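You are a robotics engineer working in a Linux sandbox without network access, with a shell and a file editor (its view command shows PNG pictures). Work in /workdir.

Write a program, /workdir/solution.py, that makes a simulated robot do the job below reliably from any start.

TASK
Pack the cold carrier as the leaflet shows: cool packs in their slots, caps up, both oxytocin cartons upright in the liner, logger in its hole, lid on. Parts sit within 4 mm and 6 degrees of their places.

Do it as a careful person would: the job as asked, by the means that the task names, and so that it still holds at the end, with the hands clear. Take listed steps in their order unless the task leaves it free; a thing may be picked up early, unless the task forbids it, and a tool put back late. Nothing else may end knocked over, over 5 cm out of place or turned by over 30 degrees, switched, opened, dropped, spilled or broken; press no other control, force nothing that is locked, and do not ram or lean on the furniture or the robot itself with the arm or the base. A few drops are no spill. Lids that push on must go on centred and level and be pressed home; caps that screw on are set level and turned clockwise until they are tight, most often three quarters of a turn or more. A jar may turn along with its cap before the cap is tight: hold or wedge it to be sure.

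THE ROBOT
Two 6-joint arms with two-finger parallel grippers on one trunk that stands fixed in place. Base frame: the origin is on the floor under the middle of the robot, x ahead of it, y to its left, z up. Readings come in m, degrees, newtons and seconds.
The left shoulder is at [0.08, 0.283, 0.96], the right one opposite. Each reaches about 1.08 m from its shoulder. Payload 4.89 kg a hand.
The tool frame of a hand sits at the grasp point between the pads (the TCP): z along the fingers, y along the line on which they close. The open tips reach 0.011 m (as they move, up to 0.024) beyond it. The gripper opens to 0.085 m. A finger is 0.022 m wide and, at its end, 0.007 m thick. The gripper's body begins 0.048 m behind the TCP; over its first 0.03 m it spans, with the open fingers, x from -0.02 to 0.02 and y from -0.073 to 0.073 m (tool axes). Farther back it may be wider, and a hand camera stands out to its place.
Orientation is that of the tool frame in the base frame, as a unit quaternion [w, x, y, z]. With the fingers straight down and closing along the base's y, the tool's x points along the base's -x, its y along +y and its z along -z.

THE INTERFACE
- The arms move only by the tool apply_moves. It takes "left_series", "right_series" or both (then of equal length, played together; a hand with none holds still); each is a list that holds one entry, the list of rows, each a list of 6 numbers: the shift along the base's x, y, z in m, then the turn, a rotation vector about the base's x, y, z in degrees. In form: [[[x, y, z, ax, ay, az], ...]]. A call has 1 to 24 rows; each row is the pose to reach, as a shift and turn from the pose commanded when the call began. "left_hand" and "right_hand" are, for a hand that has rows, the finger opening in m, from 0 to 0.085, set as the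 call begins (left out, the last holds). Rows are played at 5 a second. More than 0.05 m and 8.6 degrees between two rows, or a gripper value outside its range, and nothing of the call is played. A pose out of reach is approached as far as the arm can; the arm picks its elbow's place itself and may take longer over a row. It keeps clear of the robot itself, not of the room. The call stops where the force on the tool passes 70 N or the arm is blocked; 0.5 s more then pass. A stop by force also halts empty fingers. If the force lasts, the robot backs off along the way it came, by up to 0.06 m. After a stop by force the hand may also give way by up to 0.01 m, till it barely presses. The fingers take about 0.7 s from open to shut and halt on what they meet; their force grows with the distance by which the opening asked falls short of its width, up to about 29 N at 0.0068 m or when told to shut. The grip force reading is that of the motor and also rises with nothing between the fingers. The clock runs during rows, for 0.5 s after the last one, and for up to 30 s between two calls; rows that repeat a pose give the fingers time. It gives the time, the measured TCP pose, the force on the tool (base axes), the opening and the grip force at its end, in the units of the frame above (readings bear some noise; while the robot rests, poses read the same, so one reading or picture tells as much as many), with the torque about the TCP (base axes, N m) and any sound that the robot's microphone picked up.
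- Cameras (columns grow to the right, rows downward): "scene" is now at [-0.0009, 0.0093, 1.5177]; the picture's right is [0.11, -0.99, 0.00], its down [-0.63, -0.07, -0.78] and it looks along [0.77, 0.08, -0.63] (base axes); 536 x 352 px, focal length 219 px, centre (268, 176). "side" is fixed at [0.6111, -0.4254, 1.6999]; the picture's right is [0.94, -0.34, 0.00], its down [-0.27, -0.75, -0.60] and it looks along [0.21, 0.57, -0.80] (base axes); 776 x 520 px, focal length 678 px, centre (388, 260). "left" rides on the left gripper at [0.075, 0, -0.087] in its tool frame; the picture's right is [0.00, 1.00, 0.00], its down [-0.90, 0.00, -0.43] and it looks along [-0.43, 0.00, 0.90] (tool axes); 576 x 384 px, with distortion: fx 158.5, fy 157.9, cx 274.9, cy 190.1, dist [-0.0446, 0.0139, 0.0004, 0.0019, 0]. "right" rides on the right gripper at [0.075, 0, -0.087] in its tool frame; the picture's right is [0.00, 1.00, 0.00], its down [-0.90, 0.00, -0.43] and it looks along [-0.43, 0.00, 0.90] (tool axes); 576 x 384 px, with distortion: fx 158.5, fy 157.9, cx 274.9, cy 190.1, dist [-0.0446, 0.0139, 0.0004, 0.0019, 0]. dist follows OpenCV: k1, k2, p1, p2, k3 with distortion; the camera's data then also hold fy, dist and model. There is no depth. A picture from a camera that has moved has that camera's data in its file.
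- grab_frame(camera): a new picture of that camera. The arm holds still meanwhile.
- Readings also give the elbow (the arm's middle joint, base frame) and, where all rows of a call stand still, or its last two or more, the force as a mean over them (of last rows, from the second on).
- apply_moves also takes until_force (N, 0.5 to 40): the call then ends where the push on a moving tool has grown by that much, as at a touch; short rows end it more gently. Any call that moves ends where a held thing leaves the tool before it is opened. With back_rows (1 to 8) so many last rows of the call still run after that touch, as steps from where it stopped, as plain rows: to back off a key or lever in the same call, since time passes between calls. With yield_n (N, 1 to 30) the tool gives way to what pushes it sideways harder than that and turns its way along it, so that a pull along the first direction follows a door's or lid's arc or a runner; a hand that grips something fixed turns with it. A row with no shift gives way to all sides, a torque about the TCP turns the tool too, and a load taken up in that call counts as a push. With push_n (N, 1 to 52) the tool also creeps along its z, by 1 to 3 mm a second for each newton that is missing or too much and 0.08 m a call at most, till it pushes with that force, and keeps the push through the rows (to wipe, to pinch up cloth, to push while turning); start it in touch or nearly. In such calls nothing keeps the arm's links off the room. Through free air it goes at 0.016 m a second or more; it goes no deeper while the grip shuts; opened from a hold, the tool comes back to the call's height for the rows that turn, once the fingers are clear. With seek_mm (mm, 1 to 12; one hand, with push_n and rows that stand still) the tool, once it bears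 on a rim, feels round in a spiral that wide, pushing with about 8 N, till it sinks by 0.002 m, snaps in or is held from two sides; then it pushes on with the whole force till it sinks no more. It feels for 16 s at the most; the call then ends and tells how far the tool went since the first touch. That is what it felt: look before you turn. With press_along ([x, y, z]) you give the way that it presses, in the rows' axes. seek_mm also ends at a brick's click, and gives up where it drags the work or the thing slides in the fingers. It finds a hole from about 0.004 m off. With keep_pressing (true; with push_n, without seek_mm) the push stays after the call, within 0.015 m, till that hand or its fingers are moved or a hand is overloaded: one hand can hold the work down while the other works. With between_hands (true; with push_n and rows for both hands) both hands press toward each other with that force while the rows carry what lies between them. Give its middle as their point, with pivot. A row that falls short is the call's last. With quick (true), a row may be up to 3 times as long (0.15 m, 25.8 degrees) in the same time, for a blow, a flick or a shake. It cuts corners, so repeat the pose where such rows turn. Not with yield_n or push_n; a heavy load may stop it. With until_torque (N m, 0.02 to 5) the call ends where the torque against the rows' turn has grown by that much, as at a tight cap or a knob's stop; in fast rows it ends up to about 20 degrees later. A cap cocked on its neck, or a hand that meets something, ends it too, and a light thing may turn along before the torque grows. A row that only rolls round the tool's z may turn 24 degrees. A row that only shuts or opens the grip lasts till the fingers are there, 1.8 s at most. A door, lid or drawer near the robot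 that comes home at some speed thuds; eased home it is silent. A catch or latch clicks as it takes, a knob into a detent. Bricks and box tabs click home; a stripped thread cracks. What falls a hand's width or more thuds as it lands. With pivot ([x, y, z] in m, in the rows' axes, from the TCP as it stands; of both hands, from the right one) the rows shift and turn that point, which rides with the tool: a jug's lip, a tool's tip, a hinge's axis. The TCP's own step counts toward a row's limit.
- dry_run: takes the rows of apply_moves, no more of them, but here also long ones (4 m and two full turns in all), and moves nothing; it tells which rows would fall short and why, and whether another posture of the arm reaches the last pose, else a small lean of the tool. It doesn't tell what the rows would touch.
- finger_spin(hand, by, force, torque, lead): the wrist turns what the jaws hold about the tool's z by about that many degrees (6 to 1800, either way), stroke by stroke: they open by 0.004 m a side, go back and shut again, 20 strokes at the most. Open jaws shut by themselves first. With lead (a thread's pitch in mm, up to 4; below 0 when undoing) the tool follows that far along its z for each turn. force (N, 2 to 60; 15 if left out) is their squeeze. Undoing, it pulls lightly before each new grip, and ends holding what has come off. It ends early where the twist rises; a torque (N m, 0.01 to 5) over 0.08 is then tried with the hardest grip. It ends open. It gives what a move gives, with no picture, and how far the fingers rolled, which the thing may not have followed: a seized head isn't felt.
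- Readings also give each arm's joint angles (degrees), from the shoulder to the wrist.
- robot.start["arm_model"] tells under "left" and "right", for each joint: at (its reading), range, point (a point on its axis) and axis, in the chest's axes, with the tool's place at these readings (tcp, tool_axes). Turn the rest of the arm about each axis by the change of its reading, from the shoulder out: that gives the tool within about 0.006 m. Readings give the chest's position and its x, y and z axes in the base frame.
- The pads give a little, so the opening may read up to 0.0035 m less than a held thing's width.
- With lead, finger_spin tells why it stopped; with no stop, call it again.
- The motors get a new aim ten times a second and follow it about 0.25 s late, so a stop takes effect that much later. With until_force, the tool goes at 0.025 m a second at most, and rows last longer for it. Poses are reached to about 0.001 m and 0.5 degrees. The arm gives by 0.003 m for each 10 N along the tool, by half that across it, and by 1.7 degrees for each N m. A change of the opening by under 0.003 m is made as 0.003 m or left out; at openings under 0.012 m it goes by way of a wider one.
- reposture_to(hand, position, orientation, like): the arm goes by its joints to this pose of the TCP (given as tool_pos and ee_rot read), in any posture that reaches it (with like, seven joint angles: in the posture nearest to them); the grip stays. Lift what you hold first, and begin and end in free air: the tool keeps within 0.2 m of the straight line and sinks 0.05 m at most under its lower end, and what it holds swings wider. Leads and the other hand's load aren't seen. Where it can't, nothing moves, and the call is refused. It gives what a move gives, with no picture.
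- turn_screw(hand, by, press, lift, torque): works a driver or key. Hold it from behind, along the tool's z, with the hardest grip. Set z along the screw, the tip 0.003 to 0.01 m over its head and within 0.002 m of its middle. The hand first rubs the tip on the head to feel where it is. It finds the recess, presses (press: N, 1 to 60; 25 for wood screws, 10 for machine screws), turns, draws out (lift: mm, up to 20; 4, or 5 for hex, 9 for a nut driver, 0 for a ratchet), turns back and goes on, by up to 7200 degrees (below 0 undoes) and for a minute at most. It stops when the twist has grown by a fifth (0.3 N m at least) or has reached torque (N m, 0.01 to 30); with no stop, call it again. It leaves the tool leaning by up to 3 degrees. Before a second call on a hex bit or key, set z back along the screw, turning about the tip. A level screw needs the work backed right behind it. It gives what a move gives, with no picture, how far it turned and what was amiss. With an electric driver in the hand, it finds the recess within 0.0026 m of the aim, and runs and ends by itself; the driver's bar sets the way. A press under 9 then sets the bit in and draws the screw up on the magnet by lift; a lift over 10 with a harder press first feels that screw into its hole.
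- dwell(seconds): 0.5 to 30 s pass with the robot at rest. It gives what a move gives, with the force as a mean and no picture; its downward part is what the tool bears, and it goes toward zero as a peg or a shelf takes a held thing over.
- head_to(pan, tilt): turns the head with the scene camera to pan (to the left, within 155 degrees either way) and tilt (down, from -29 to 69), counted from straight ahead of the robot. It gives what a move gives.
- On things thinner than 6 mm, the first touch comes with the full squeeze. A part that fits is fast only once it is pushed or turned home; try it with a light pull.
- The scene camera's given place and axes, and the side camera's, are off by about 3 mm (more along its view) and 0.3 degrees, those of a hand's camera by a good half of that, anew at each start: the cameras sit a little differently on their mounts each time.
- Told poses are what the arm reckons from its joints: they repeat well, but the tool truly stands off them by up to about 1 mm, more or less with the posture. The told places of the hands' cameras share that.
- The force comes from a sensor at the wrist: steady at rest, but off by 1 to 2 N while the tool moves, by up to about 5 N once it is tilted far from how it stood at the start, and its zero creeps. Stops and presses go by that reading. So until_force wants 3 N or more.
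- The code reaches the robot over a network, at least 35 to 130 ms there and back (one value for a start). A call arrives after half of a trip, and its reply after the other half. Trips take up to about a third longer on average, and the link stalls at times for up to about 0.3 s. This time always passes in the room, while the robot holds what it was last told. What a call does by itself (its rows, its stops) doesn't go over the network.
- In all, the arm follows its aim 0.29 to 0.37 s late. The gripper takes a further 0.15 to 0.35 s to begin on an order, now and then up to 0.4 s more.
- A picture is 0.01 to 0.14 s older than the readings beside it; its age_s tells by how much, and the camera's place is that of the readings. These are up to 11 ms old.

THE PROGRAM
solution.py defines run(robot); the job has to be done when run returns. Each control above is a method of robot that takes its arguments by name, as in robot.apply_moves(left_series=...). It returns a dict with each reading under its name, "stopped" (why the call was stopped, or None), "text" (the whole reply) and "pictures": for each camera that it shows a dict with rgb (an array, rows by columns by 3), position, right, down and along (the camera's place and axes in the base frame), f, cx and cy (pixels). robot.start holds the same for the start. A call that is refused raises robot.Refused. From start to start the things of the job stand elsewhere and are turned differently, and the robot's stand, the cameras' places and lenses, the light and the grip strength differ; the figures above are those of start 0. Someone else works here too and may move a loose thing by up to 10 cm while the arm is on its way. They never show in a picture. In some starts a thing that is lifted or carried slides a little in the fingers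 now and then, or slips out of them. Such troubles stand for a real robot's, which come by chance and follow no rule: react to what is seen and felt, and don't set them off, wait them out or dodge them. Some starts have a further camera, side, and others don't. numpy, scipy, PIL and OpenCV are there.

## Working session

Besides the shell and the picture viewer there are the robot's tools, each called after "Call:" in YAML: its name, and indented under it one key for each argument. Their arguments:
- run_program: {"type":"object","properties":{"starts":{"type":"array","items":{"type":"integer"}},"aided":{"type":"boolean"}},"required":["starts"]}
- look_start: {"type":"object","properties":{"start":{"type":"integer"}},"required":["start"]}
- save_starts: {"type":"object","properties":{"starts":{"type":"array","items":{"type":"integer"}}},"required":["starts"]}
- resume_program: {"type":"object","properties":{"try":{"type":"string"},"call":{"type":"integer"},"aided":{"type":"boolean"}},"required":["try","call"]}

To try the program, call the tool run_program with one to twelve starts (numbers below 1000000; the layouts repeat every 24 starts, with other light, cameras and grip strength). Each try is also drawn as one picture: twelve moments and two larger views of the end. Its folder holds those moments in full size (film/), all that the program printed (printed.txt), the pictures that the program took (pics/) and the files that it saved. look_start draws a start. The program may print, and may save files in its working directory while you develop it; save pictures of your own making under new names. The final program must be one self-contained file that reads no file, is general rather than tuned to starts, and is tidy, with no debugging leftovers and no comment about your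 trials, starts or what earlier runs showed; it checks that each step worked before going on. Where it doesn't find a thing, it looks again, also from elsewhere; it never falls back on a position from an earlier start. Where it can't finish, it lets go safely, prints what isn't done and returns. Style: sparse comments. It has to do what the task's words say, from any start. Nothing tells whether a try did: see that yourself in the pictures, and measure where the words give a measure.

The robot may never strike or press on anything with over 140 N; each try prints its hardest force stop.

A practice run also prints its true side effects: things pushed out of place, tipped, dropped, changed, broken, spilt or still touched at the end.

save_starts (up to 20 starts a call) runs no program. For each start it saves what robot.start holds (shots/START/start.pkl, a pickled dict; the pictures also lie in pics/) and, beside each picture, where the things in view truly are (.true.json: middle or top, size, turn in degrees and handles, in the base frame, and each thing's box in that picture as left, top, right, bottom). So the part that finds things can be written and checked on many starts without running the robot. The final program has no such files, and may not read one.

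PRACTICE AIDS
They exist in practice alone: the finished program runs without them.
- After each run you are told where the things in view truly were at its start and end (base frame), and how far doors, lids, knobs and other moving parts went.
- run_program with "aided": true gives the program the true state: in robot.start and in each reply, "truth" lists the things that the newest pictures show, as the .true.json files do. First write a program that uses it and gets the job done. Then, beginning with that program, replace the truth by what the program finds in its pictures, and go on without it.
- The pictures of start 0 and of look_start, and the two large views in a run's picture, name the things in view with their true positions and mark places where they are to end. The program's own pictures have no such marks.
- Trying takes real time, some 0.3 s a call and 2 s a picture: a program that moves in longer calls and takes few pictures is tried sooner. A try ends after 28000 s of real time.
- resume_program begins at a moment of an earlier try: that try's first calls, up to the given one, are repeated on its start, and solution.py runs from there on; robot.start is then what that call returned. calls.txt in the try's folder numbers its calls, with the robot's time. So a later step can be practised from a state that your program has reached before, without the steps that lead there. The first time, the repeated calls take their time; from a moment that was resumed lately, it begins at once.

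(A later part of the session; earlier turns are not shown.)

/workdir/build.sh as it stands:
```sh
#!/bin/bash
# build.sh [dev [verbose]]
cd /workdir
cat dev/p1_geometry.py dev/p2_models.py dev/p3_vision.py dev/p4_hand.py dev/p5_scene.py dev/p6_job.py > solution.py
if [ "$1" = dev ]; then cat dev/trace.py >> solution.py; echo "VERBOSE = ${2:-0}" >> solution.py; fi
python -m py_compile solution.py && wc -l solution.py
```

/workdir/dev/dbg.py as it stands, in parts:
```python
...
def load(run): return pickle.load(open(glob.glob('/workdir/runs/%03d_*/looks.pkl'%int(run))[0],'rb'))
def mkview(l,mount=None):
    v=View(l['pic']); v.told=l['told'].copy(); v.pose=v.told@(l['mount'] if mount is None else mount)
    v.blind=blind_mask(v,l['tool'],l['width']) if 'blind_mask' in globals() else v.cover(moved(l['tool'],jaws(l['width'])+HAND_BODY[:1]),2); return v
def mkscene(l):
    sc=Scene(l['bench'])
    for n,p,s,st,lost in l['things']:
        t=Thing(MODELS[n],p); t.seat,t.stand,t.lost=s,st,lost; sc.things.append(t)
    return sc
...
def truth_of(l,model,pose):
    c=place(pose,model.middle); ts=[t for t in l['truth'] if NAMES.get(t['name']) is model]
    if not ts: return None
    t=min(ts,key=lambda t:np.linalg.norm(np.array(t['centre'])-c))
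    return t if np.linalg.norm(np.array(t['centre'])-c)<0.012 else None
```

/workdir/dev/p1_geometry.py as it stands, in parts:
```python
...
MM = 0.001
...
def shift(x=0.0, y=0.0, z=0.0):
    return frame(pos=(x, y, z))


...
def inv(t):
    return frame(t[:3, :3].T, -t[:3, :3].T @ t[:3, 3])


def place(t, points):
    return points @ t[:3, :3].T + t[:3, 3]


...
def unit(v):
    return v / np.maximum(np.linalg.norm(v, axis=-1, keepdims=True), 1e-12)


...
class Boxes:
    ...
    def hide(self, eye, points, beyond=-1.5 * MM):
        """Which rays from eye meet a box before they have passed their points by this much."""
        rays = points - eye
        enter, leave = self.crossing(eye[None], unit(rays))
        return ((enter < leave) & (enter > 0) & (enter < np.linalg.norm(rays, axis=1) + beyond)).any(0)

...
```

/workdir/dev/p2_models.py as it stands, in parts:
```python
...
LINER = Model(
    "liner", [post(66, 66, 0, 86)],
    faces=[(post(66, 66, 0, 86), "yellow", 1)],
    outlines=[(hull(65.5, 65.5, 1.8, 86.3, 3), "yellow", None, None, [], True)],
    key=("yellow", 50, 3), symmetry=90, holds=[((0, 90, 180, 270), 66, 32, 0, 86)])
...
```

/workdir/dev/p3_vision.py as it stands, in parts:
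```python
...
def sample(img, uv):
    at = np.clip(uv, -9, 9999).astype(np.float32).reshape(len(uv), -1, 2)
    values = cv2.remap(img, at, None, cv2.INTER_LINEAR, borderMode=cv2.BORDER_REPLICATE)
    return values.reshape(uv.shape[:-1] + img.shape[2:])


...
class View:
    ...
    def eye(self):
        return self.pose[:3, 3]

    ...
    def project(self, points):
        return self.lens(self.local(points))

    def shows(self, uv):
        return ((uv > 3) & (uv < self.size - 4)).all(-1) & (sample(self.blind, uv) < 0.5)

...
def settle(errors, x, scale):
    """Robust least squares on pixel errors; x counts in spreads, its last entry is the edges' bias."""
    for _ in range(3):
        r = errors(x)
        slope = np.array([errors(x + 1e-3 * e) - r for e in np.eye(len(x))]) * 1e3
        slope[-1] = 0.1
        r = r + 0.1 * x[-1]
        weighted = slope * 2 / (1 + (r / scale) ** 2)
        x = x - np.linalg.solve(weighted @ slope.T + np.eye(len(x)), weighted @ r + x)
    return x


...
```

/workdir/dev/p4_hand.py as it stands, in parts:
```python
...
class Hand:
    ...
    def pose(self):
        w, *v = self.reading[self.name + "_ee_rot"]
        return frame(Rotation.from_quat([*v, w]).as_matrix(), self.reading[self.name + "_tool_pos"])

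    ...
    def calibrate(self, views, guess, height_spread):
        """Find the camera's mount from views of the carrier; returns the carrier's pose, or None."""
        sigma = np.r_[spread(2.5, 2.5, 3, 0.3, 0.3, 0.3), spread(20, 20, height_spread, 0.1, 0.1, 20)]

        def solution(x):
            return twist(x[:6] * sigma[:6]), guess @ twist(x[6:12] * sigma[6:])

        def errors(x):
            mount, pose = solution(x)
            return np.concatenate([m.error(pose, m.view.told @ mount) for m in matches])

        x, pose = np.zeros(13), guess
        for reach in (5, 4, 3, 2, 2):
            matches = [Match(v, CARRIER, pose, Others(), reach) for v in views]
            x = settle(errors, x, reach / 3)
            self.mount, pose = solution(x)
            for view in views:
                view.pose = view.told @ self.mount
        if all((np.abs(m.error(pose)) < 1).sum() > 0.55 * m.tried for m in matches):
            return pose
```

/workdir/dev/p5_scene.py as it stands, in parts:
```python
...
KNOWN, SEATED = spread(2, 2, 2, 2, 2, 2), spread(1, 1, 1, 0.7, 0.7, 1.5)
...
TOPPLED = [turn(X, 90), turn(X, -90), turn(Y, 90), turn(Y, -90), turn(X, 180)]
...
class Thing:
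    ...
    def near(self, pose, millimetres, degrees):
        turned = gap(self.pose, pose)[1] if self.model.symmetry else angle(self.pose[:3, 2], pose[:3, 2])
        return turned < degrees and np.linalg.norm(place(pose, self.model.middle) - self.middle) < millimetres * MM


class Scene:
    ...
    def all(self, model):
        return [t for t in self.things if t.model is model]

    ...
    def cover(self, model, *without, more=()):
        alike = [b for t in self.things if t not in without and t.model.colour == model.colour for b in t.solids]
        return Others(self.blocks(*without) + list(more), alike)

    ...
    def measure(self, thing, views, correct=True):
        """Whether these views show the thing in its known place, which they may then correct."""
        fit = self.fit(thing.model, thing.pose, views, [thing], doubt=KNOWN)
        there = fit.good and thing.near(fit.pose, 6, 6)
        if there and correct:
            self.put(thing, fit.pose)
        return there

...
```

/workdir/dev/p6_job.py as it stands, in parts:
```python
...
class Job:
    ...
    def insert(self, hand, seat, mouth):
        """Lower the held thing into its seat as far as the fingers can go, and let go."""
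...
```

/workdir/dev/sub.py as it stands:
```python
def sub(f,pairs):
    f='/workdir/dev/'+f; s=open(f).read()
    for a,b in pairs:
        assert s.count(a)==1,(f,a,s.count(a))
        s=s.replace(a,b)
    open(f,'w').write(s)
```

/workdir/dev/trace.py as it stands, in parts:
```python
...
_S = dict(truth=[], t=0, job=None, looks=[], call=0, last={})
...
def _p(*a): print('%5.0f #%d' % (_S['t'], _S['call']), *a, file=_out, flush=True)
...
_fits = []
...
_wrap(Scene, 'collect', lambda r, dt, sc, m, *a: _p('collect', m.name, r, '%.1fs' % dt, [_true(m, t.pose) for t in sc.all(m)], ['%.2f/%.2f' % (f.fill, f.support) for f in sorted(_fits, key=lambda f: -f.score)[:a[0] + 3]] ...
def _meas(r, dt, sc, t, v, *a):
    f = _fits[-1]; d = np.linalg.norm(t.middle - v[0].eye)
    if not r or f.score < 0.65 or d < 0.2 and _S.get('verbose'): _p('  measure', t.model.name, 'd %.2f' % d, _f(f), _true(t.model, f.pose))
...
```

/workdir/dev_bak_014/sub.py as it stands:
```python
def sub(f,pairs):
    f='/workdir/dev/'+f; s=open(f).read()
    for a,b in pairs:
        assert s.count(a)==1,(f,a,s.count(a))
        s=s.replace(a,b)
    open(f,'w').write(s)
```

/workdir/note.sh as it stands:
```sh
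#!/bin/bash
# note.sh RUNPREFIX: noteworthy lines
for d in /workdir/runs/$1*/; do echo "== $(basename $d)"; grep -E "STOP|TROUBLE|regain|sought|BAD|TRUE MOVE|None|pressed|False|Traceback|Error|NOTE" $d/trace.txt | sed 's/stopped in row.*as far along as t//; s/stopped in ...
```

View /workdir/view/m.png

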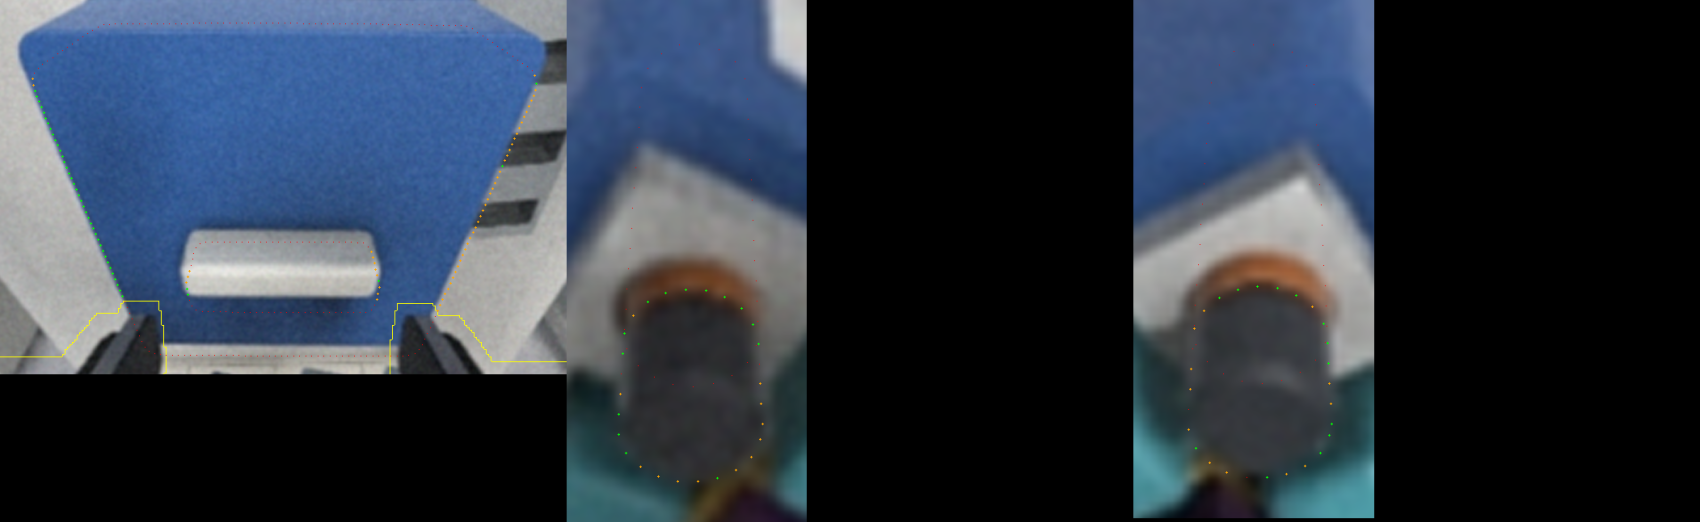

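```bash
cd /workdir && cat > /tmp/e.py <<'E'
import sys; sys.path.insert(0,'/workdir/dev')
from sub import sub
sub('p3_vision.py',[
('''    """Robust least squares on pixel errors; x counts in spreads, its last entry is the edges' bias."""
''','''    """Robust least squares on pixel errors: x, counted in spreads with the edges' bias last, and its covariance."""
'''),
('''        x = x - np.linalg.solve(weighted @ slope.T + np.eye(len(x)), weighted @ r + x)
    return x
''','''        covariance = np.linalg.inv(weighted @ slope.T + np.eye(len(x)))
        x = x - covariance @ (weighted @ r + x)
    return x, covariance
'''),
('''            x = settle(errors, x, reach / 3)
        self.pose, self.surprise''','''            x, covariance = settle(errors, x, reach / 3)
        self.doubt = np.sqrt(np.diag(covariance)[:2] @ sigma[:2] ** 2)
        self.pose, self.surprise'''),
])
sub('p4_hand.py',[('''            x = settle(errors, x, reach / 3)
''','''            x = settle(errors, x, reach / 3)[0]
''')])
E
python /tmp/e.py; cat > dev/tcond.py <<'E'
exec(open('/workdir/dev/dbg.py').read())
rows=[]
for pat in sys.argv[2:]:
  for f in sorted(glob.glob('/workdir/runs/%s*/looks.pkl'%pat)):
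    L=pickle.load(open(f,'rb'))
    for l in L[14:75]:
        if len(l['things'])<10: continue
        sc=mkscene(l); v=mkview(l)
        for th in sc.things:
            if th.seat is not None or th.lost or (l['held'] is not None and th is sc.things[l['held']]): continue
            if th is not sc.carrier and np.linalg.norm(th.middle-v.eye)>0.24: continue
            tr=truth_of(l,th.model,th.pose)
            if tr is None or tr['foot_top_z'][0]>0.856: continue
            fit=sc.fit(th.model,th.pose,[v],[th],doubt=KNOWN)
            if fit.good and th.near(fit.pose,6,6):
                e=lambda p:np.linalg.norm((place(p,th.model.middle)-tr['centre'])[:2])*1e3
                rows.append((th.model.name,f.split('/')[-2],l['call'],fit.doubt*1e3,e(th.pose),e(fit.pose),fit.edges,fit.support))
pickle.dump(rows,open(sys.argv[1],'wb'))
E
(python dev/tcond.py /tmp/r1.pkl 014 &  python dev/tcond.py /tmp/r2.pkl 013 012; wait); cat > /tmp/b.py <<'E'
import pickle,numpy as np
R=pickle.load(open('/tmp/r1.pkl','rb'))+pickle.load(open('/tmp/r2.pkl','rb'))
for name in sorted({r[0] for r in R}):
    a=np.array([r[3:] for r in R if r[0]==name],float); print(name)
    for lo,hi in ((0,.15),(.15,.25),(.25,.35),(.35,.5),(.5,.7),(.7,1),(1,9)):
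        m=(a[:,0]>=lo)&(a[:,0]<hi)
        if m.any(): print('  %.2f-%.2f n=%d before %.1f after rms %.1f p95 %.1f max %.1f'%(lo,hi,m.sum(),np.sqrt((a[m,1]**2).mean()),np.sqrt((a[m,2]**2).mean()),np.percentile(a[m,2],95),a[m,2].max()))
for r in R:
    if r[0]=='carrier' and r[5]>2.3: print(r[1:3],np.round(r[3:],2))
E
python /tmp/b.py
```

```text
carrier
  0.00-0.15 n=262 before 0.8 after rms 0.7 p95 1.2 max 1.8
  0.15-0.25 n=325 before 0.8 after rms 0.8 p95 1.3 max 2.1
  0.25-0.35 n=292 before 0.8 after rms 0.9 p95 1.6 max 2.4
  0.35-0.50 n=134 before 0.8 after rms 1.0 p95 1.7 max 2.4
  0.50-0.70 n=30 before 0.8 after rms 1.2 p95 2.3 max 2.5
  0.70-1.00 n=18 before 0.6 after rms 1.2 p95 1.9 max 2.1
  1.00-9.00 n=59 before 0.9 after rms 1.7 p95 2.6 max 9.4
carton
  0.15-0.25 n=3 before 2.8 after rms 1.4 p95 1.8 max 1.9
  0.25-0.35 n=45 before 0.8 after rms 1.0 p95 1.7 max 1.8
  0.35-0.50 n=54 before 1.5 after rms 0.8 p95 1.2 max 1.6
  0.50-0.70 n=27 before 1.6 after rms 1.0 p95 1.8 max 2.2
  0.70-1.00 n=23 before 1.7 after rms 1.3 p95 2.3 max 3.1
  1.00-9.00 n=9 before 1.8 after rms 2.0 p95 3.5 max 4.0
cool pack
  0.15-0.25 n=7 before 1.1 after rms 1.0 p95 1.5 max 1.5
  0.25-0.35 n=136 before 0.8 after rms 0.9 p95 1.6 max 2.3
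  0.35-0.50 n=82 before 0.9 after rms 0.8 p95 1.5 max 1.8
  0.50-0.70 n=104 before 0.9 after rms 1.3 p95 2.5 max 3.5
  0.70-1.00 n=41 before 0.9 after rms 1.7 p95 2.6 max 2.7
  1.00-9.00 n=2 before 1.4 after rms 1.5 p95 2.0 max 2.1
lid
  0.00-0.15 n=43 before 1.1 after rms 1.0 p95 1.5 max 1.6
  0.15-0.25 n=3 before 0.8 after rms 0.5 p95 0.6 max 0.7
  0.25-0.35 n=2 before 1.4 after rms 1.3 p95 1.7 max 1.7
  0.35-0.50 n=2 before 0.8 after rms 0.9 p95 1.0 max 1.0
liner
  0.00-0.15 n=3 before 0.9 after rms 1.0 p95 1.2 max 1.2
  0.15-0.25 n=12 before 0.8 after rms 0.7 p95 0.9 max 0.9
  0.25-0.35 n=36 before 0.7 after rms 0.7 p95 1.1 max 1.3
  0.35-0.50 n=15 before 1.1 after rms 0.8 p95 1.2 max 1.3
  0.50-0.70 n=2 before 1.0 after rms 1.4 p95 1.6 max 1.7
logger
  0.35-0.50 n=1 before 1.7 after rms 1.7 p95 1.7 max 1.7
  0.50-0.70 n=27 before 1.2 after rms 1.0 p95 1.6 max 1.9
  0.70-1.00 n=34 before 1.3 after rms 1.0 p95 1.8 max 2.0
  1.00-9.00 n=11 before 1.0 after rms 1.2 p95 1.6 max 1.8
('014_start12', 117) [ 0.37  0.33  2.41 89.    0.72]
('014_start12', 152) [ 1.73  0.36  3.96 16.    1.  ]
('014_start17', 137) [ 1.54  0.81  2.63 43.    1.  ]
('014_start9', 206) [ 1.72  3.69  9.38 41.    0.98]
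('013_start10', 171) [  0.34   0.37   2.41 118.     0.61]
('012_start0', 170) [ 1.42  0.19  2.54 24.    1.  ]
('012_start0', 198) [ 0.59  1.26  2.49 62.    0.95]
('012_start3', 77) [ 1.08  0.49  2.41 20.    1.  ]
```

```bash
cd /workdir && cat > /tmp/e.py <<'E'
import sys; sys.path.insert(0,'/workdir/dev')
from sub import sub
sub('p5_scene.py',[
('''        if there and correct:
''','''        if there and correct and fit.doubt < (0.5 if thing is self.carrier else 1.2) * MM:
''')])
E
python /tmp/e.py; cat > /tmp/a.py <<'E'
exec(open('/workdir/dev/dbg.py').read())
rows=[]
for f in sorted(glob.glob('/workdir/runs/014*/looks.pkl')):
    L=pickle.load(open(f,'rb')); l0=next(l for l in L if len(l['things'])==10); sc=mkscene(l0); th=sc.all(LINER)[0]; o=sc.cover(LINER,th)
    for l in L[:40]:
        if len(l['things'])==10 and not np.allclose(mkscene(l).all(LINER)[0].pose,th.pose,atol=0.01): break
        v=mkview(l,[m for m in L[20:] if m['hand']==l['hand']][0]['mount'] if any(m['hand']==l['hand'] for m in L[20:]) else None)
        for k,t in enumerate([np.eye(4)]+TOPPLED[:4]):
            half=0.043 if k==0 else 0.033
            g=np.linspace(-0.03,0.03,13); p=np.array([(x,y,half) for x in g for y in g])
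            F=th.pose@shift(z=0.043)@t; p=place(F,p); d=v.eye-p.mean(0); c=unit(d)@F[:3,2]
            if c<0.15: continue
            uv=v.project(p); ok=v.shows(uv)&~o.wide.hide(v.eye,p)
            if ok.mean()<0.7: continue
            val=sample(v.img.sum(2),uv[ok]); lo,hi=np.percentile(val,[10,90])
            rows.append((k==0,c,np.linalg.norm(d),lo/hi))
a=np.array(rows)
for op in (1,0):
    for lo,hi in ((.15,.3),(.3,.5),(.5,.7),(.7,1.01)):
        m=(a[:,0]==op)&(a[:,1]>=lo)&(a[:,1]<hi)
        if m.any(): print(op,lo,hi,m.sum(),np.percentile(a[m,3],[0,5,25,50,75,95,100]))
E
python /tmp/a.py
```

```text
1 0.3 0.5 2 [0.49 0.49 0.5  0.51 0.52 0.53 0.53]
1 0.5 0.7 56 [0.23 0.27 0.34 0.37 0.42 0.48 0.5 ]
1 0.7 1.01 198 [0.12 0.17 0.21 0.26 0.32 0.51 0.91]
0 0.15 0.3 91 [0.39 0.49 0.64 0.76 0.85 0.88 0.9 ]
0 0.3 0.5 115 [0.5  0.55 0.65 0.73 0.79 0.88 0.91]
0 0.5 0.7 32 [0.56 0.59 0.72 0.78 0.8  0.92 0.93]
```

```bash
cd /workdir && python - <<'E'
s=open('/workdir/dev/trace.py').read()
s=s.replace("def _meas(r, dt, sc, t, v, *a):","def _meas(r, dt, sc, t, v, *a):\n    if t is sc.carrier and r and _fits[-1].doubt > 0.0005 and any(h.held for h in _S['job'].hands) and _S.get('verbose'): _p('  carrier not corrected, doubt %.2f' % (_fits[-1].doubt * 1e3))")
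open('/workdir/dev/trace.py','w').write(s)
E
./build.sh dev 1
```

```text
1599 solution.py
```

Call:
run_program:
  starts: [12,14,16,18,19,20,21,22,23,0,3,4]
  aided: true

```text
start 12: the program ran to its end; ended at 394 s after 204 calls; force stops 0; side effects: none; picture: runs/015_start12/film.png
truly, at the start (base frame, m): cold carrier middle [0.739, 0.096, 0.897], turned -90.0 degrees; cool pack middle [0.742, 0.258, 0.907], turned -93.0 degrees; cool pack middle [0.793, 0.256, 0.907], turned -93.0 degrees; cool pack middle [0.845, 0.253, 0.907], turned -93.0 degrees; cool pack middle [0.897, 0.25, 0.907], turned -93.0 degrees; liner cup middle [0.701, -0.069, 0.893], turned -101.0 degrees; purple oxytocin carton middle [0.832, -0.194, 0.9], turned 2.0 degrees; purple oxytocin carton middle [0.783, -0.04, 0.9], turned -92.0 degrees; temperature logger middle [0.902, 0.132, 0.896], turned -95.0 degrees; carrier lid middle [0.922, -0.05, 0.886], turned -91.0 degrees
truly, at the end (base frame, m): cold carrier middle [0.739, 0.096, 0.897], turned -90.0 degrees; cool pack middle [0.786, 0.096, 0.917], turned -90.0 degrees; cool pack middle [0.692, 0.097, 0.917], turned -90.0 degrees; cool pack middle [0.739, 0.05, 0.917], turned 179.0 degrees; cool pack middle [0.74, 0.143, 0.917], turned 180.0 degrees; liner cup middle [0.739, 0.096, 0.907], turned 0.0 degrees; purple oxytocin carton middle [0.754, 0.095, 0.918], turned -89.0 degrees; purple oxytocin carton middle [0.725, 0.096, 0.918], turned -90.0 degrees; temperature logger middle [0.69, 0.049, 0.926], turned -71.0 degrees; carrier lid middle [0.739, 0.095, 0.972], turned -90.0 degrees

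start 14: the program ran to its end; ended at 399 s after 196 calls; force stops 0; side effects: none; picture: runs/015_start14/film.png
truly, at the start (base frame, m): cold carrier middle [0.75, 0.054, 0.897], turned -79.0 degrees; cool pack middle [0.792, 0.236, 0.907], turned -83.0 degrees; cool pack middle [0.843, 0.242, 0.907], turned -83.0 degrees; cool pack middle [0.895, 0.248, 0.907], turned -83.0 degrees; cool pack middle [0.946, 0.255, 0.907], turned -83.0 degrees; liner cup middle [0.71, -0.095, 0.893], turned -85.0 degrees; purple oxytocin carton middle [0.695, -0.172, 0.9], turned -20.0 degrees; purple oxytocin carton middle [0.787, -0.081, 0.9], turned -98.0 degrees; temperature logger middle [0.881, 0.129, 0.896], turned -94.0 degrees; carrier lid middle [0.93, -0.07, 0.886], turned -90.0 degrees; cool pack stand middle [0.869, 0.245, 0.862], turned -83.0 degrees; logger stand middle [0.881, 0.129, 0.861], turned -94.0 degrees
truly, at the end (base frame, m): cold carrier middle [0.75, 0.054, 0.897], turned -79.0 degrees; cool pack middle [0.705, 0.046, 0.917], turned -79.0 degrees; cool pack middle [0.742, 0.1, 0.917], turned -168.0 degrees; cool pack middle [0.796, 0.064, 0.917], turned -79.0 degrees; cool pack middle [0.759, 0.009, 0.917], turned -168.0 degrees; liner cup middle [0.75, 0.054, 0.907], turned -79.0 degrees; purple oxytocin carton middle [0.736, 0.051, 0.918], turned -80.0 degrees; purple oxytocin carton middle [0.764, 0.056, 0.918], turned -79.0 degrees; temperature logger middle [0.712, -0.002, 0.926], turned -32.0 degrees; carrier lid middle [0.751, 0.054, 0.972], turned -79.0 degrees

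start 16: the program ran to its end; ended at 439 s after 218 calls; force stops 0; side effects: none; picture: runs/015_start16/film.png
truly, at the start (base frame, m): cold carrier middle [0.76, 0.068, 0.897], turned -93.0 degrees; cool pack middle [0.743, 0.238, 0.907], turned -90.0 degrees; cool pack middle [0.795, 0.238, 0.907], turned -90.0 degrees; cool pack middle [0.847, 0.238, 0.907], turned -90.0 degrees; cool pack middle [0.899, 0.237, 0.907], turned -90.0 degrees; liner cup middle [0.698, -0.089, 0.893], turned -85.0 degrees; purple oxytocin carton middle [0.711, -0.171, 0.9], turned -10.0 degrees; purple oxytocin carton middle [0.799, -0.077, 0.9], turned -68.0 degrees; temperature logger middle [0.925, 0.115, 0.896], turned -94.0 degrees; carrier lid middle [0.93, -0.07, 0.886], turned -90.0 degrees; cool pack stand middle [0.821, 0.238, 0.862], turned -90.0 degrees
truly, at the end (base frame, m): cold carrier middle [0.76, 0.068, 0.897], turned -93.0 degrees; cool pack middle [0.759, 0.021, 0.917], turned 176.0 degrees; cool pack middle [0.713, 0.071, 0.917], turned -93.0 degrees; cool pack middle [0.763, 0.115, 0.917], turned 176.0 degrees; cool pack middle [0.807, 0.067, 0.917], turned -94.0 degrees; liner cup middle [0.76, 0.068, 0.907], turned -93.0 degrees; purple oxytocin carton middle [0.746, 0.07, 0.918], turned -92.0 degrees; purple oxytocin carton middle [0.774, 0.068, 0.918], turned -92.0 degrees; temperature logger middle [0.709, 0.023, 0.926], turned -74.0 degrees; carrier lid middle [0.76, 0.069, 0.972], turned -92.0 degrees
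Trying again: the lid isn't between the fingers

start 18: the program ran to its end; ended at 405 s after 198 calls; force stops 0; side effects: none; picture: runs/015_start18/film.png
truly, at the start (base frame, m): cold carrier middle [0.751, 0.044, 0.897], turned -93.0 degrees; cool pack middle [0.7, 0.212, 0.907], turned -88.0 degrees; cool pack middle [0.752, 0.214, 0.907], turned -88.0 degrees; cool pack middle [0.804, 0.215, 0.907], turned -88.0 degrees; cool pack middle [0.856, 0.217, 0.907], turned -88.0 degrees; liner cup middle [0.701, -0.085, 0.893], turned -89.0 degrees; purple oxytocin carton middle [0.77, -0.175, 0.9], turned 6.0 degrees; purple oxytocin carton middle [0.851, -0.133, 0.9], turned -104.0 degrees; temperature logger middle [0.93, 0.176, 0.896], turned -108.0 degrees; carrier lid middle [0.935, 0.004, 0.886], turned -103.0 degrees; cool pack stand middle [0.778, 0.215, 0.862], turned -88.0 degrees
truly, at the end (base frame, m): cold carrier middle [0.752, 0.044, 0.897], turned -93.0 degrees; cool pack middle [0.704, 0.046, 0.917], turned -93.0 degrees; cool pack middle [0.754, 0.091, 0.917], turned 175.0 degrees; cool pack middle [0.749, -0.004, 0.917], turned 177.0 degrees; cool pack middle [0.798, 0.042, 0.917], turned -93.0 degrees; liner cup middle [0.751, 0.043, 0.907], turned 87.0 degrees; purple oxytocin carton middle [0.736, 0.045, 0.918], turned -93.0 degrees; purple oxytocin carton middle [0.766, 0.041, 0.918], turned -93.0 degrees; temperature logger middle [0.7, -0.002, 0.926], turned -82.0 degrees; carrier lid middle [0.752, 0.044, 0.972], turned -93.0 degrees

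start 19: the program ran to its end; ended at 396 s after 199 calls; force stops 0; side effects: none; picture: runs/015_start19/film.png
truly, at the start (base frame, m): cold carrier middle [0.758, 0.054, 0.897], turned -96.0 degrees; cool pack middle [0.696, 0.223, 0.907], turned -98.0 degrees; cool pack middle [0.747, 0.215, 0.907], turned -98.0 degrees; cool pack middle [0.799, 0.208, 0.907], turned -98.0 degrees; cool pack middle [0.85, 0.201, 0.907], turned -98.0 degrees; liner cup middle [0.715, -0.095, 0.893], turned -95.0 degrees; purple oxytocin carton middle [0.724, -0.161, 0.9], turned -2.0 degrees; purple oxytocin carton middle [0.816, -0.118, 0.9], turned -90.0 degrees; temperature logger middle [0.941, 0.111, 0.896], turned -91.0 degrees; carrier lid middle [0.93, -0.07, 0.886], turned -90.0 degrees; cool pack stand middle [0.773, 0.212, 0.862], turned -98.0 degrees
truly, at the end (base frame, m): cold carrier middle [0.759, 0.054, 0.897], turned -96.0 degrees; cool pack middle [0.713, 0.059, 0.917], turned -97.0 degrees; cool pack middle [0.764, 0.101, 0.917], turned 174.0 degrees; cool pack middle [0.754, 0.007, 0.917], turned 174.0 degrees; cool pack middle [0.805, 0.048, 0.917], turned -97.0 degrees; liner cup middle [0.759, 0.053, 0.907], turned -6.0 degrees; purple oxytocin carton middle [0.743, 0.056, 0.918], turned -96.0 degrees; purple oxytocin carton middle [0.775, 0.052, 0.918], turned -96.0 degrees; temperature logger middle [0.706, 0.012, 0.926], turned -49.0 degrees; carrier lid middle [0.758, 0.053, 0.972], turned -96.0 degrees

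start 20: the program ran to its end; ended at 395 s after 196 calls; force stops 0; side effects: none; picture: runs/015_start20/film.png
truly, at the start (base frame, m): cold carrier middle [0.748, 0.068, 0.897], turned -75.0 degrees; cool pack middle [0.756, 0.262, 0.907], turned -94.0 degrees; cool pack middle [0.807, 0.258, 0.907], turned -94.0 degrees; cool pack middle [0.859, 0.254, 0.907], turned -94.0 degrees; cool pack middle [0.911, 0.25, 0.907], turned -94.0 degrees; liner cup middle [0.727, -0.083, 0.893], turned -101.0 degrees; purple oxytocin carton middle [0.793, -0.183, 0.9], turned -12.0 degrees; purple oxytocin carton middle [0.805, -0.099, 0.9], turned -87.0 degrees; temperature logger middle [0.888, 0.086, 0.896], turned -89.0 degrees; carrier lid middle [0.92, -0.114, 0.886], turned -89.0 degrees; cool pack stand middle [0.833, 0.256, 0.862], turned -94.0 degrees
truly, at the end (base frame, m): cold carrier middle [0.748, 0.067, 0.897], turned -75.0 degrees; cool pack middle [0.793, 0.079, 0.917], turned -75.0 degrees; cool pack middle [0.703, 0.056, 0.917], turned -76.0 degrees; cool pack middle [0.76, 0.022, 0.917], turned -166.0 degrees; cool pack middle [0.736, 0.112, 0.917], turned -164.0 degrees; liner cup middle [0.748, 0.068, 0.907], turned -165.0 degrees; purple oxytocin carton middle [0.734, 0.063, 0.918], turned -75.0 degrees; purple oxytocin carton middle [0.763, 0.071, 0.918], turned -75.0 degrees; temperature logger middle [0.713, 0.008, 0.926], turned -20.0 degrees; carrier lid middle [0.748, 0.068, 0.972], turned -75.0 degrees

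start 21: the program ran to its end; ended at 468 s after 228 calls; force stops 0; side effects: none; picture: runs/015_start21/film.png
truly, at the start (base frame, m): cold carrier middle [0.758, 0.051, 0.897], turned -87.0 degrees; cool pack middle [0.692, 0.236, 0.907], turned -99.0 degrees; cool pack middle [0.743, 0.228, 0.907], turned -99.0 degrees; cool pack middle [0.794, 0.22, 0.907], turned -99.0 degrees; cool pack middle [0.846, 0.212, 0.907], turned -99.0 degrees; liner cup middle [0.718, -0.091, 0.893], turned -82.0 degrees; purple oxytocin carton middle [0.726, -0.171, 0.9], turned 27.0 degrees; purple oxytocin carton middle [0.871, -0.003, 0.9], turned -91.0 degrees; temperature logger middle [0.93, 0.212, 0.896], turned -105.0 degrees; carrier lid middle [0.914, -0.135, 0.886], turned -90.0 degrees; cool pack stand middle [0.769, 0.224, 0.862], turned -99.0 degrees
truly, at the end (base frame, m): cold carrier middle [0.758, 0.051, 0.897], turned -87.0 degrees; cool pack middle [0.712, 0.048, 0.917], turned -88.0 degrees; cool pack middle [0.757, 0.097, 0.917], turned -177.0 degrees; cool pack middle [0.762, 0.004, 0.917], turned -177.0 degrees; cool pack middle [0.805, 0.054, 0.917], turned -86.0 degrees; liner cup middle [0.758, 0.051, 0.907], turned -88.0 degrees; purple oxytocin carton middle [0.743, 0.051, 0.918], turned -88.0 degrees; purple oxytocin carton middle [0.772, 0.052, 0.918], turned -87.0 degrees; temperature logger middle [0.711, 0.0, 0.926], turned -55.0 degrees; carrier lid middle [0.758, 0.05, 0.972], turned -87.0 degrees; cool pack stand middle [0.769, 0.224, 0.862], turned -99.0 degrees
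Trying again: the carton has left the fingers
Trying again: the lid has left the fingers

start 22: the program ran to its end; ended at 135 s after 64 calls; force stops 0; side effects: none; picture: runs/015_start22/film.png
truly, at the start (base frame, m): cold carrier middle [0.747, 0.07, 0.897], turned -102.0 degrees; cool pack middle [0.709, 0.252, 0.907], turned -89.0 degrees; cool pack middle [0.761, 0.252, 0.907], turned -89.0 degrees; cool pack middle [0.813, 0.253, 0.907], turned -89.0 degrees; cool pack middle [0.865, 0.253, 0.907], turned -89.0 degrees; liner cup middle [0.707, -0.09, 0.893], turned -73.0 degrees; purple oxytocin carton middle [0.76, -0.169, 0.9], turned 2.0 degrees; purple oxytocin carton middle [0.793, -0.078, 0.9], turned -104.0 degrees; temperature logger middle [0.88, 0.052, 0.896], turned -95.0 degrees; carrier lid middle [0.933, -0.078, 0.886], turned -98.0 degrees; cool pack stand middle [0.787, 0.252, 0.862], turned -89.0 degrees
truly, at the end (base frame, m): cold carrier middle [0.747, 0.07, 0.897], turned -102.0 degrees; cool pack middle [0.709, 0.252, 0.907], turned -89.0 degrees; cool pack middle [0.761, 0.252, 0.907], turned -89.0 degrees; cool pack middle [0.813, 0.253, 0.907], turned -89.0 degrees; cool pack middle [0.865, 0.253, 0.907], turned -89.0 degrees; liner cup middle [0.707, -0.09, 0.893], turned -73.0 degrees; purple oxytocin carton middle [0.76, -0.169, 0.9], turned 2.0 degrees; purple oxytocin carton middle [0.793, -0.078, 0.9], turned -104.0 degrees; temperature logger middle [0.88, 0.052, 0.896], turned -95.0 degrees; carrier lid middle [0.933, -0.078, 0.886], turned -98.0 degrees; cool pack stand middle [0.787, 0.252, 0.862], turned -89.0 degrees
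Not done (the carrier wasn't found); still to pack: cool pack, liner, carton, logger, lid

start 23: the program ran to its end; ended at 409 s after 211 calls; force stops 0; side effects: none; picture: runs/015_start23/film.png
truly, at the start (base frame, m): cold carrier middle [0.805, 0.088, 0.897], turned -92.0 degrees; cool pack middle [0.741, 0.259, 0.907], turned -97.0 degrees; cool pack middle [0.793, 0.253, 0.907], turned -97.0 degrees; cool pack middle [0.845, 0.246, 0.907], turned -97.0 degrees; cool pack middle [0.896, 0.24, 0.907], turned -97.0 degrees; liner cup middle [0.69, -0.04, 0.893], turned -95.0 degrees; purple oxytocin carton middle [0.707, -0.178, 0.9], turned -13.0 degrees; purple oxytocin carton middle [0.773, -0.127, 0.9], turned -102.0 degrees; temperature logger middle [0.944, 0.049, 0.896], turned -67.0 degrees; carrier lid middle [0.922, -0.1, 0.886], turned -88.0 degrees
truly, at the end (base frame, m): cold carrier middle [0.805, 0.088, 0.897], turned -92.0 degrees; cool pack middle [0.758, 0.089, 0.917], turned -92.0 degrees; cool pack middle [0.807, 0.135, 0.917], turned 178.0 degrees; cool pack middle [0.852, 0.087, 0.917], turned -92.0 degrees; cool pack middle [0.804, 0.04, 0.917], turned 178.0 degrees; liner cup middle [0.804, 0.088, 0.907], turned -92.0 degrees; purple oxytocin carton middle [0.792, 0.089, 0.918], turned -92.0 degrees; purple oxytocin carton middle [0.82, 0.088, 0.918], turned -92.0 degrees; temperature logger middle [0.754, 0.041, 0.926], turned -7.0 degrees; carrier lid middle [0.804, 0.088, 0.972], turned -92.0 degrees

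start 0: the program ran to its end; ended at 390 s after 196 calls; force stops 0; side effects: none; picture: runs/015_start0/film.png
truly, at the start (base frame, m): cold carrier middle [0.738, 0.085, 0.897], turned -84.0 degrees; cool pack middle [0.703, 0.244, 0.907], turned -90.0 degrees; cool pack middle [0.755, 0.243, 0.907], turned -90.0 degrees; cool pack middle [0.807, 0.243, 0.907], turned -90.0 degrees; cool pack middle [0.859, 0.243, 0.907], turned -90.0 degrees; liner cup middle [0.723, -0.078, 0.893], turned -67.0 degrees; purple oxytocin carton middle [0.797, -0.17, 0.9], turned 2.0 degrees; purple oxytocin carton middle [0.815, -0.085, 0.9], turned -87.0 degrees; temperature logger middle [0.919, 0.125, 0.896], turned -118.0 degrees; carrier lid middle [0.932, -0.071, 0.886], turned -92.0 degrees; cool pack stand middle [0.781, 0.243, 0.862], turned -90.0 degrees
truly, at the end (base frame, m): cold carrier middle [0.738, 0.085, 0.897], turned -84.0 degrees; cool pack middle [0.784, 0.089, 0.917], turned -83.0 degrees; cool pack middle [0.691, 0.079, 0.917], turned -85.0 degrees; cool pack middle [0.744, 0.039, 0.917], turned -173.0 degrees; cool pack middle [0.732, 0.131, 0.917], turned -174.0 degrees; liner cup middle [0.738, 0.085, 0.907], turned -84.0 degrees; purple oxytocin carton middle [0.723, 0.082, 0.918], turned -84.0 degrees; purple oxytocin carton middle [0.753, 0.086, 0.918], turned -82.0 degrees; temperature logger middle [0.695, 0.031, 0.926], turned -155.0 degrees; carrier lid middle [0.739, 0.084, 0.972], turned -84.0 degrees; cool pack stand middle [0.781, 0.243, 0.862], turned -90.0 degrees

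start 3: the program ran to its end; ended at 553 s after 261 calls; force stops 0; side effects: none; picture: runs/015_start3/film.png
truly, at the start (base frame, m): cold carrier middle [0.76, 0.054, 0.897], turned -98.0 degrees; cool pack middle [0.801, 0.239, 0.907], turned -81.0 degrees; cool pack middle [0.852, 0.247, 0.907], turned -81.0 degrees; cool pack middle [0.904, 0.255, 0.907], turned -81.0 degrees; cool pack middle [0.955, 0.263, 0.907], turned -81.0 degrees; liner cup middle [0.725, -0.089, 0.893], turned -85.0 degrees; purple oxytocin carton middle [0.729, -0.189, 0.9], turned -10.0 degrees; purple oxytocin carton middle [0.809, -0.148, 0.9], turned -76.0 degrees; temperature logger middle [0.887, 0.152, 0.896], turned -90.0 degrees; carrier lid middle [0.937, -0.049, 0.886], turned -91.0 degrees
truly, at the end (base frame, m): cold carrier middle [0.76, 0.054, 0.897], turned -98.0 degrees; cool pack middle [0.713, 0.059, 0.917], turned -97.0 degrees; cool pack middle [0.754, 0.007, 0.917], turned 172.0 degrees; cool pack middle [0.806, 0.047, 0.917], turned -97.0 degrees; cool pack middle [0.766, 0.1, 0.917], turned -8.0 degrees; liner cup middle [0.76, 0.053, 0.907], turned 172.0 degrees; purple oxytocin carton middle [0.747, 0.056, 0.918], turned -98.0 degrees; purple oxytocin carton middle [0.775, 0.052, 0.918], turned -98.0 degrees; temperature logger middle [0.705, 0.012, 0.926], turned -54.0 degrees; carrier lid middle [0.76, 0.054, 0.972], turned -97.0 degrees
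Trying again: the cool pack has left the fingers
Trying again: the cool pack has left the fingers
Trying again: the lid has left the fingers

start 4: the program ran to its end; ended at 412 s after 199 calls; force stops 0; side effects: none; picture: runs/015_start4/film.png
truly, at the start (base frame, m): cold carrier middle [0.74, 0.05, 0.897], turned -87.0 degrees; cool pack middle [0.723, 0.256, 0.907], turned -106.0 degrees; cool pack middle [0.773, 0.241, 0.907], turned -106.0 degrees; cool pack middle [0.823, 0.227, 0.907], turned -106.0 degrees; cool pack middle [0.873, 0.212, 0.907], turned -106.0 degrees; liner cup middle [0.73, -0.091, 0.893], turned -80.0 degrees; purple oxytocin carton middle [0.763, -0.171, 0.9], turned -15.0 degrees; purple oxytocin carton middle [0.803, -0.104, 0.9], turned -89.0 degrees; temperature logger middle [0.974, 0.13, 0.896], turned -119.0 degrees; carrier lid middle [0.915, -0.028, 0.886], turned -94.0 degrees
truly, at the end (base frame, m): cold carrier middle [0.741, 0.05, 0.897], turned -87.0 degrees; cool pack middle [0.695, 0.047, 0.917], turned -87.0 degrees; cool pack middle [0.743, 0.002, 0.917], turned -178.0 degrees; cool pack middle [0.739, 0.097, 0.917], turned -178.0 degrees; cool pack middle [0.788, 0.052, 0.917], turned -87.0 degrees; liner cup middle [0.741, 0.05, 0.907], turned -87.0 degrees; purple oxytocin carton middle [0.725, 0.048, 0.918], turned -87.0 degrees; purple oxytocin carton middle [0.755, 0.051, 0.918], turned -86.0 degrees; temperature logger middle [0.695, -0.001, 0.926], turned -57.0 degrees; carrier lid middle [0.741, 0.049, 0.972], turned -87.0 degrees
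```

```bash
cd /workdir; cut -c1-200 runs/015_start22/trace.txt; ./note.sh 015 190 | grep -v "TRUE MOVE" | grep -v pressed | grep -v "STOP.*w 0.0 z" | head -70
```

```text
   22 #13 calib left [-0.1 -0.2 -0.8] [0.05, 0.12, 0.4] ('0.8488', 'err [ 0.4  0.8 -1.2] yaw -0.0 tilt 0.1/0')
   49 #25 calib right [0.9 1.9 1.8] [0.17, 0.19, -0.12] None
   49 #25 calib right [1.1 2.3 1.7] [0.25, 0.15, -0.21] None
   74 #37 calib right [-0.1  1.4 -3.7] [-0.16, -0.14, -0.04] None
   74 #37 calib right [ 0.4 -0.6  3.7] [0.12, 0.05, -0.09] None
   98 #48 calib right [ 3.  -0.7  6.1] [0.16, 0.22, 0.03] None
   98 #48 calib right [2.5 0.1 2.9] [0.03, 0.35, 0.13] None
  125 #61 calib right [ 5.2  9.2 -6.2] [0.95, -0.99, -0.22] None
  125 #61 calib right [-2.4 -0.  -1.1] [0.05, 0.19, 0.19] None
  135 #64 end
== 015_start0
  368 #185    STOP right  F [1.0, -1.6, 1.4] w 0.0699 z 1.0039 
  387 #195   measure carrier d 0.24 fill 0.67 sup 0.00 n 0 BAD err [ 0.3 -0.3  0. ] yaw 0.4 tilt 0.0/0
== 015_start12
   66 #34 collect cool pack False 8.5s ['err [-0.   0.1 -0.4] yaw 0.3 tilt 0.0/0', 'err [ 1.  -0.6 -0.4] yaw -0.5 tilt 0.0/0'] ['0.92/0.77', '0.93/0.74', '0.93/0.73', '0.93/0.72', '0.93/0.72
  292 #150    STOP right  F [0.8, 1.5, 2.1] w 0.0561 z 1.0679 
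  372 #193    STOP right  F [-0.3, 1.3, 1.1] w 0.07 z 1.0038 
  390 #203   measure carrier d 0.24 fill 0.67 sup 0.00 n 0 BAD err [-0.  -0.1  0. ] yaw -0.3 tilt 0.0/0
== 015_start14
   69 #34 collect carton False 7.0s ['err [0.2 0.  1. ] yaw -0.3 tilt 0.0/0'] ['0.84/0.89', '0.84/0.89', '0.84/0.89', '0.84/0.75', '0.65/0.77']
   69 #34 collect cool pack False 5.5s ['err [ 0.5 -0.  -1.4] yaw -0.2 tilt 0.0/0', 'err [ 0.4 -0.3 -0.6] yaw 0.4 tilt 0.0/0'] ['0.94/0.73', '0.94/0.73', '0.94/0.73', '0.94/0.73', '0.94/0.72
  396 #195   measure carrier d 0.25 fill 0.67 sup 0.00 n 0 BAD err [ 1.5 -0.2 -0.3] yaw 0.3 tilt 0.0/0
== 015_start16
   68 #34 collect cool pack False 11.8s ['err [-0.6 -0.1  1.1] yaw -0.7 tilt 0.0/0', 'err [ 0.3 -0.6  0.3] yaw -0.7 tilt 0.0/0'] ['0.91/0.82', '0.91/0.82', '0.91/0.82', '0.93/0.79', '0.91/0.
  150 #70   measure cool pack d 0.20 fill 0.30 sup 0.36 n 12 BAD err [-32.6  18.6   0. ] yaw -86.8 tilt 0.0/0
  150 #70   regain cool pack True 0.3s [0.743, 0.239, 0.907] err [-0.4  0.6 -0.4] yaw -0.5 tilt 0.0/0 ['0.98/1.00', '0.98/1.00', '0.98/1.00', '0.99/0.96']
  240 #117    STOP left h F [0.4, -0.6, -0.5] w 0.066 z 1.0366 
  372 #185   measure lid d 0.13 fill 0.53 sup 0.00 n 1 BAD err [30.1 84.8 -0.8] yaw -1.5 tilt 0.0/0
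  372 #185 TROUBLE the lid isn't between the fingers
  388 #194 seated lid False 0.0s [130.6 175.7   1.7] [] err [30.3 87.1  1.6] yaw -0.9 tilt 0.0/0
  388 #194   regain lid True 4.6s [0.901, -0.155, 0.888] err [0.8 0.8 1.7] yaw -0.4 tilt 0.1/0 ['0.96/1.00', '0.96/1.00', '0.96/1.00', '0.96/0.99']
  388 #194 sought lid
  414 #206   measure carrier d 0.20 fill 0.70 sup 0.42 n 34 BAD err [0.6 1.6 0.1] yaw 0.4 tilt 0.0/0
  421 #211   measure carrier d 0.22 fill 0.42 sup 0.30 n 20 BAD err [0.6 1.7 0. ] yaw 0.4 tilt 0.0/0
  436 #217   measure carrier d 0.24 fill 0.67 sup 0.00 n 0 BAD err [1.2 1.8 0. ] yaw 0.5 tilt 0.0/0
== 015_start18
   23 #13 calib left [ 1.2  2.1 -6.3] [0.31, 0.21, 0.2] None
   69 #34 collect cool pack False 5.4s ['err [ 0.6  0.2 -0.4] yaw -0.5 tilt 0.0/0', 'err [ 1.1 -0.2 -0.3] yaw -0.9 tilt 0.1/0', 'err [ 0.4  0.2 -0. ] yaw -0.4 tilt 0.0/0'] ['0.93/0.94', '0.9
  221 #104   measure lid d 0.31 fill 0.51 sup 0.01 n 1 BAD err [ 14.6 -53.1  -0.3] yaw -2.5 tilt 0.0/0
  221 #104   regain lid True 0.4s [0.925, 0.056, 0.886] err [ 2.7 -1.5 -0.3] yaw 0.6 tilt 0.1/0 ['0.81/0.75', '0.81/0.75', '0.81/0.72', '0.81/0.67']
  383 #186   measure carrier d 0.21 fill 0.70 sup 0.46 n 35 BAD err [-0.3 -0.  -0.5] yaw -0.0 tilt 0.0/0
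  387 #188    STOP left h F [-0.2, -0.6, 0.0] w 0.07 z 1.0111 
  392 #192   measure carrier d 0.23 fill 0.58 sup 0.38 n 25 BAD err [-0.3  0.1 -0.4] yaw -0.1 tilt 0.0/0
  401 #197   measure carrier d 0.24 fill 0.67 sup 0.00 n 0 BAD err [ 0.5 -0.  -0.5] yaw -0.1 tilt 0.0/0
== 015_start19
   68 #34 collect carton False 9.4s ['err [ 0.8 -0.8  0.1] yaw -0.1 tilt 0.0/0'] ['0.91/1.00', '0.91/1.00', '0.91/1.00', '0.89/0.99', '0.75/0.86']
  216 #105   measure lid d 0.29 fill 0.87 sup 0.53 n 90 BAD err [ 4.8 -3.6 -2.6] yaw -0.4 tilt 0.2/0
  216 #105   regain lid True 0.3s [0.936, -0.074, 0.883] err [ 5.5 -4.  -3.1] yaw -0.2 tilt 0.2/0 ['0.87/0.61', '0.87/0.56', '0.81/0.59', '0.81/0.56']
  250 #122   regain lid True 0.3s [0.931, -0.07, 0.886] err [ 0.7  0.  -0.4] yaw 0.1 tilt 0.0/0 ['0.87/0.80', '0.87/0.79', '0.87/0.79', '0.87/0.79']
  373 #188    STOP right  F [-0.6, -0.3, 1.0] w 0.0699 z 1.0044 
  378 #192   measure carrier d 0.21 fill 0.60 sup 0.34 n 27 BAD err [ 0.8 -1.  -0.2] yaw -0.1 tilt 0.0/0
  392 #198   measure carrier d 0.24 fill 0.67 sup 0.00 n 0 BAD err [ 0.6 -1.  -0.1] yaw -0.1 tilt 0.0/0
== 015_start20
  368 #183   measure carrier d 0.20 fill 0.78 sup 0.49 n 39 BAD err [-0.1  0.2 -0.3] yaw -0.2 tilt 0.0/0
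  372 #185    STOP right  F [-0.1, -1.1, 1.0] w 0.0699 z 1.0029 
  376 #189   measure carrier d 0.23 fill 0.71 sup 0.42 n 27 BAD err [-0.4  0.  -0.2] yaw -0.2 tilt 0.0/0
  391 #195   measure carrier d 0.24 fill 0.67 sup 0.00 n 0 BAD err [ 0.1  0.6 -0.2] yaw -0.2 tilt 0.0/0
== 015_start21
  256 #128    STOP right stopped in row 11 (right hand): the held thing left the tool; the commanded pose is now the measured one F [0.4, 0.1, 0.3] w 0.0475 z 1.0864 heard: thud
  257 #129 TROUBLE the carton has left the fingers
  268 #136 seated carton False 0.1s [ 72.1 -23.8 135. ] [] err [  3.4  30.3 136.3] yaw -16.1 tilt 0.3/0
  268 #136   regain carton True 22.3s [0.735, -0.052, 0.902] err [-0.   0.1  1.6] yaw -1.0 tilt 0.0/0 ['0.94/1.00', '0.77/0.87', '0.77/0.80', '0.98/0.62']
  268 #136 sought carton
  297 #138   measure carrier d 0.27 fill 0.68 sup 0.52 n 48 BAD err [ 1.7  1.3 -0.4] yaw -1.3 tilt 0.1/0
  297 #138   regain carrier False 0.7s [0.759, 0.052, 0.898] err [0.6 0.7 1.2] yaw 0.1 tilt 0.1/0 ['0.74/0.25', '0.69/0.26', '0.65/0.28', '0.69/0.26']
  405 #195    STOP right stopped in row 5 (right hand): the held thing left the tool; the commanded pose is now the measured one F [0.4, 0.9, -0.1] w 0.0611 z 1.0103 
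  406 #196 TROUBLE the lid has left the fingers
  418 #204 seated lid False 0.0s [193.  145.8  93.7] [] err [ 7.2  0.  94.2] yaw -1.8 tilt 0.1/0
  418 #204   regain lid True 4.0s [0.908, -0.134, 0.888] err [ 0.6 -0.3  1.9] yaw 0.7 tilt 0.0/0 ['0.96/1.00', '0.96/1.00', '0.96/1.00', '0.96/1.00']
  418 #204 sought lid
  443 #216   measure carrier d 0.20 fill 0.71 sup 0.42 n 35 BAD err [0.2 1.2 0.9] yaw -0.1 tilt 0.0/0
  450 #221   measure carrier d 0.22 fill 0.43 sup 0.25 n 16 BAD err [0.2 1.3 0.9] yaw -0.3 tilt 0.0/0
  464 #227   measure carrier d 0.24 fill 0.67 sup 0.00 n 0 BAD err [0.8 0.9 0.9] yaw 0.2 tilt 0.0/0
== 015_start22
   49 #25 calib right [0.9 1.9 1.8] [0.17, 0.19, -0.12] None
   49 #25 calib right [1.1 2.3 1.7] [0.25, 0.15, -0.21] None
   74 #37 calib right [-0.1  1.4 -3.7] [-0.16, -0.14, -0.04] None
   74 #37 calib right [ 0.4 -0.6  3.7] [0.12, 0.05, -0.09] None
   98 #48 calib right [ 3.  -0.7  6.1] [0.16, 0.22, 0.03] None
   98 #48 calib right [2.5 0.1 2.9] [0.03, 0.35, 0.13] None
```

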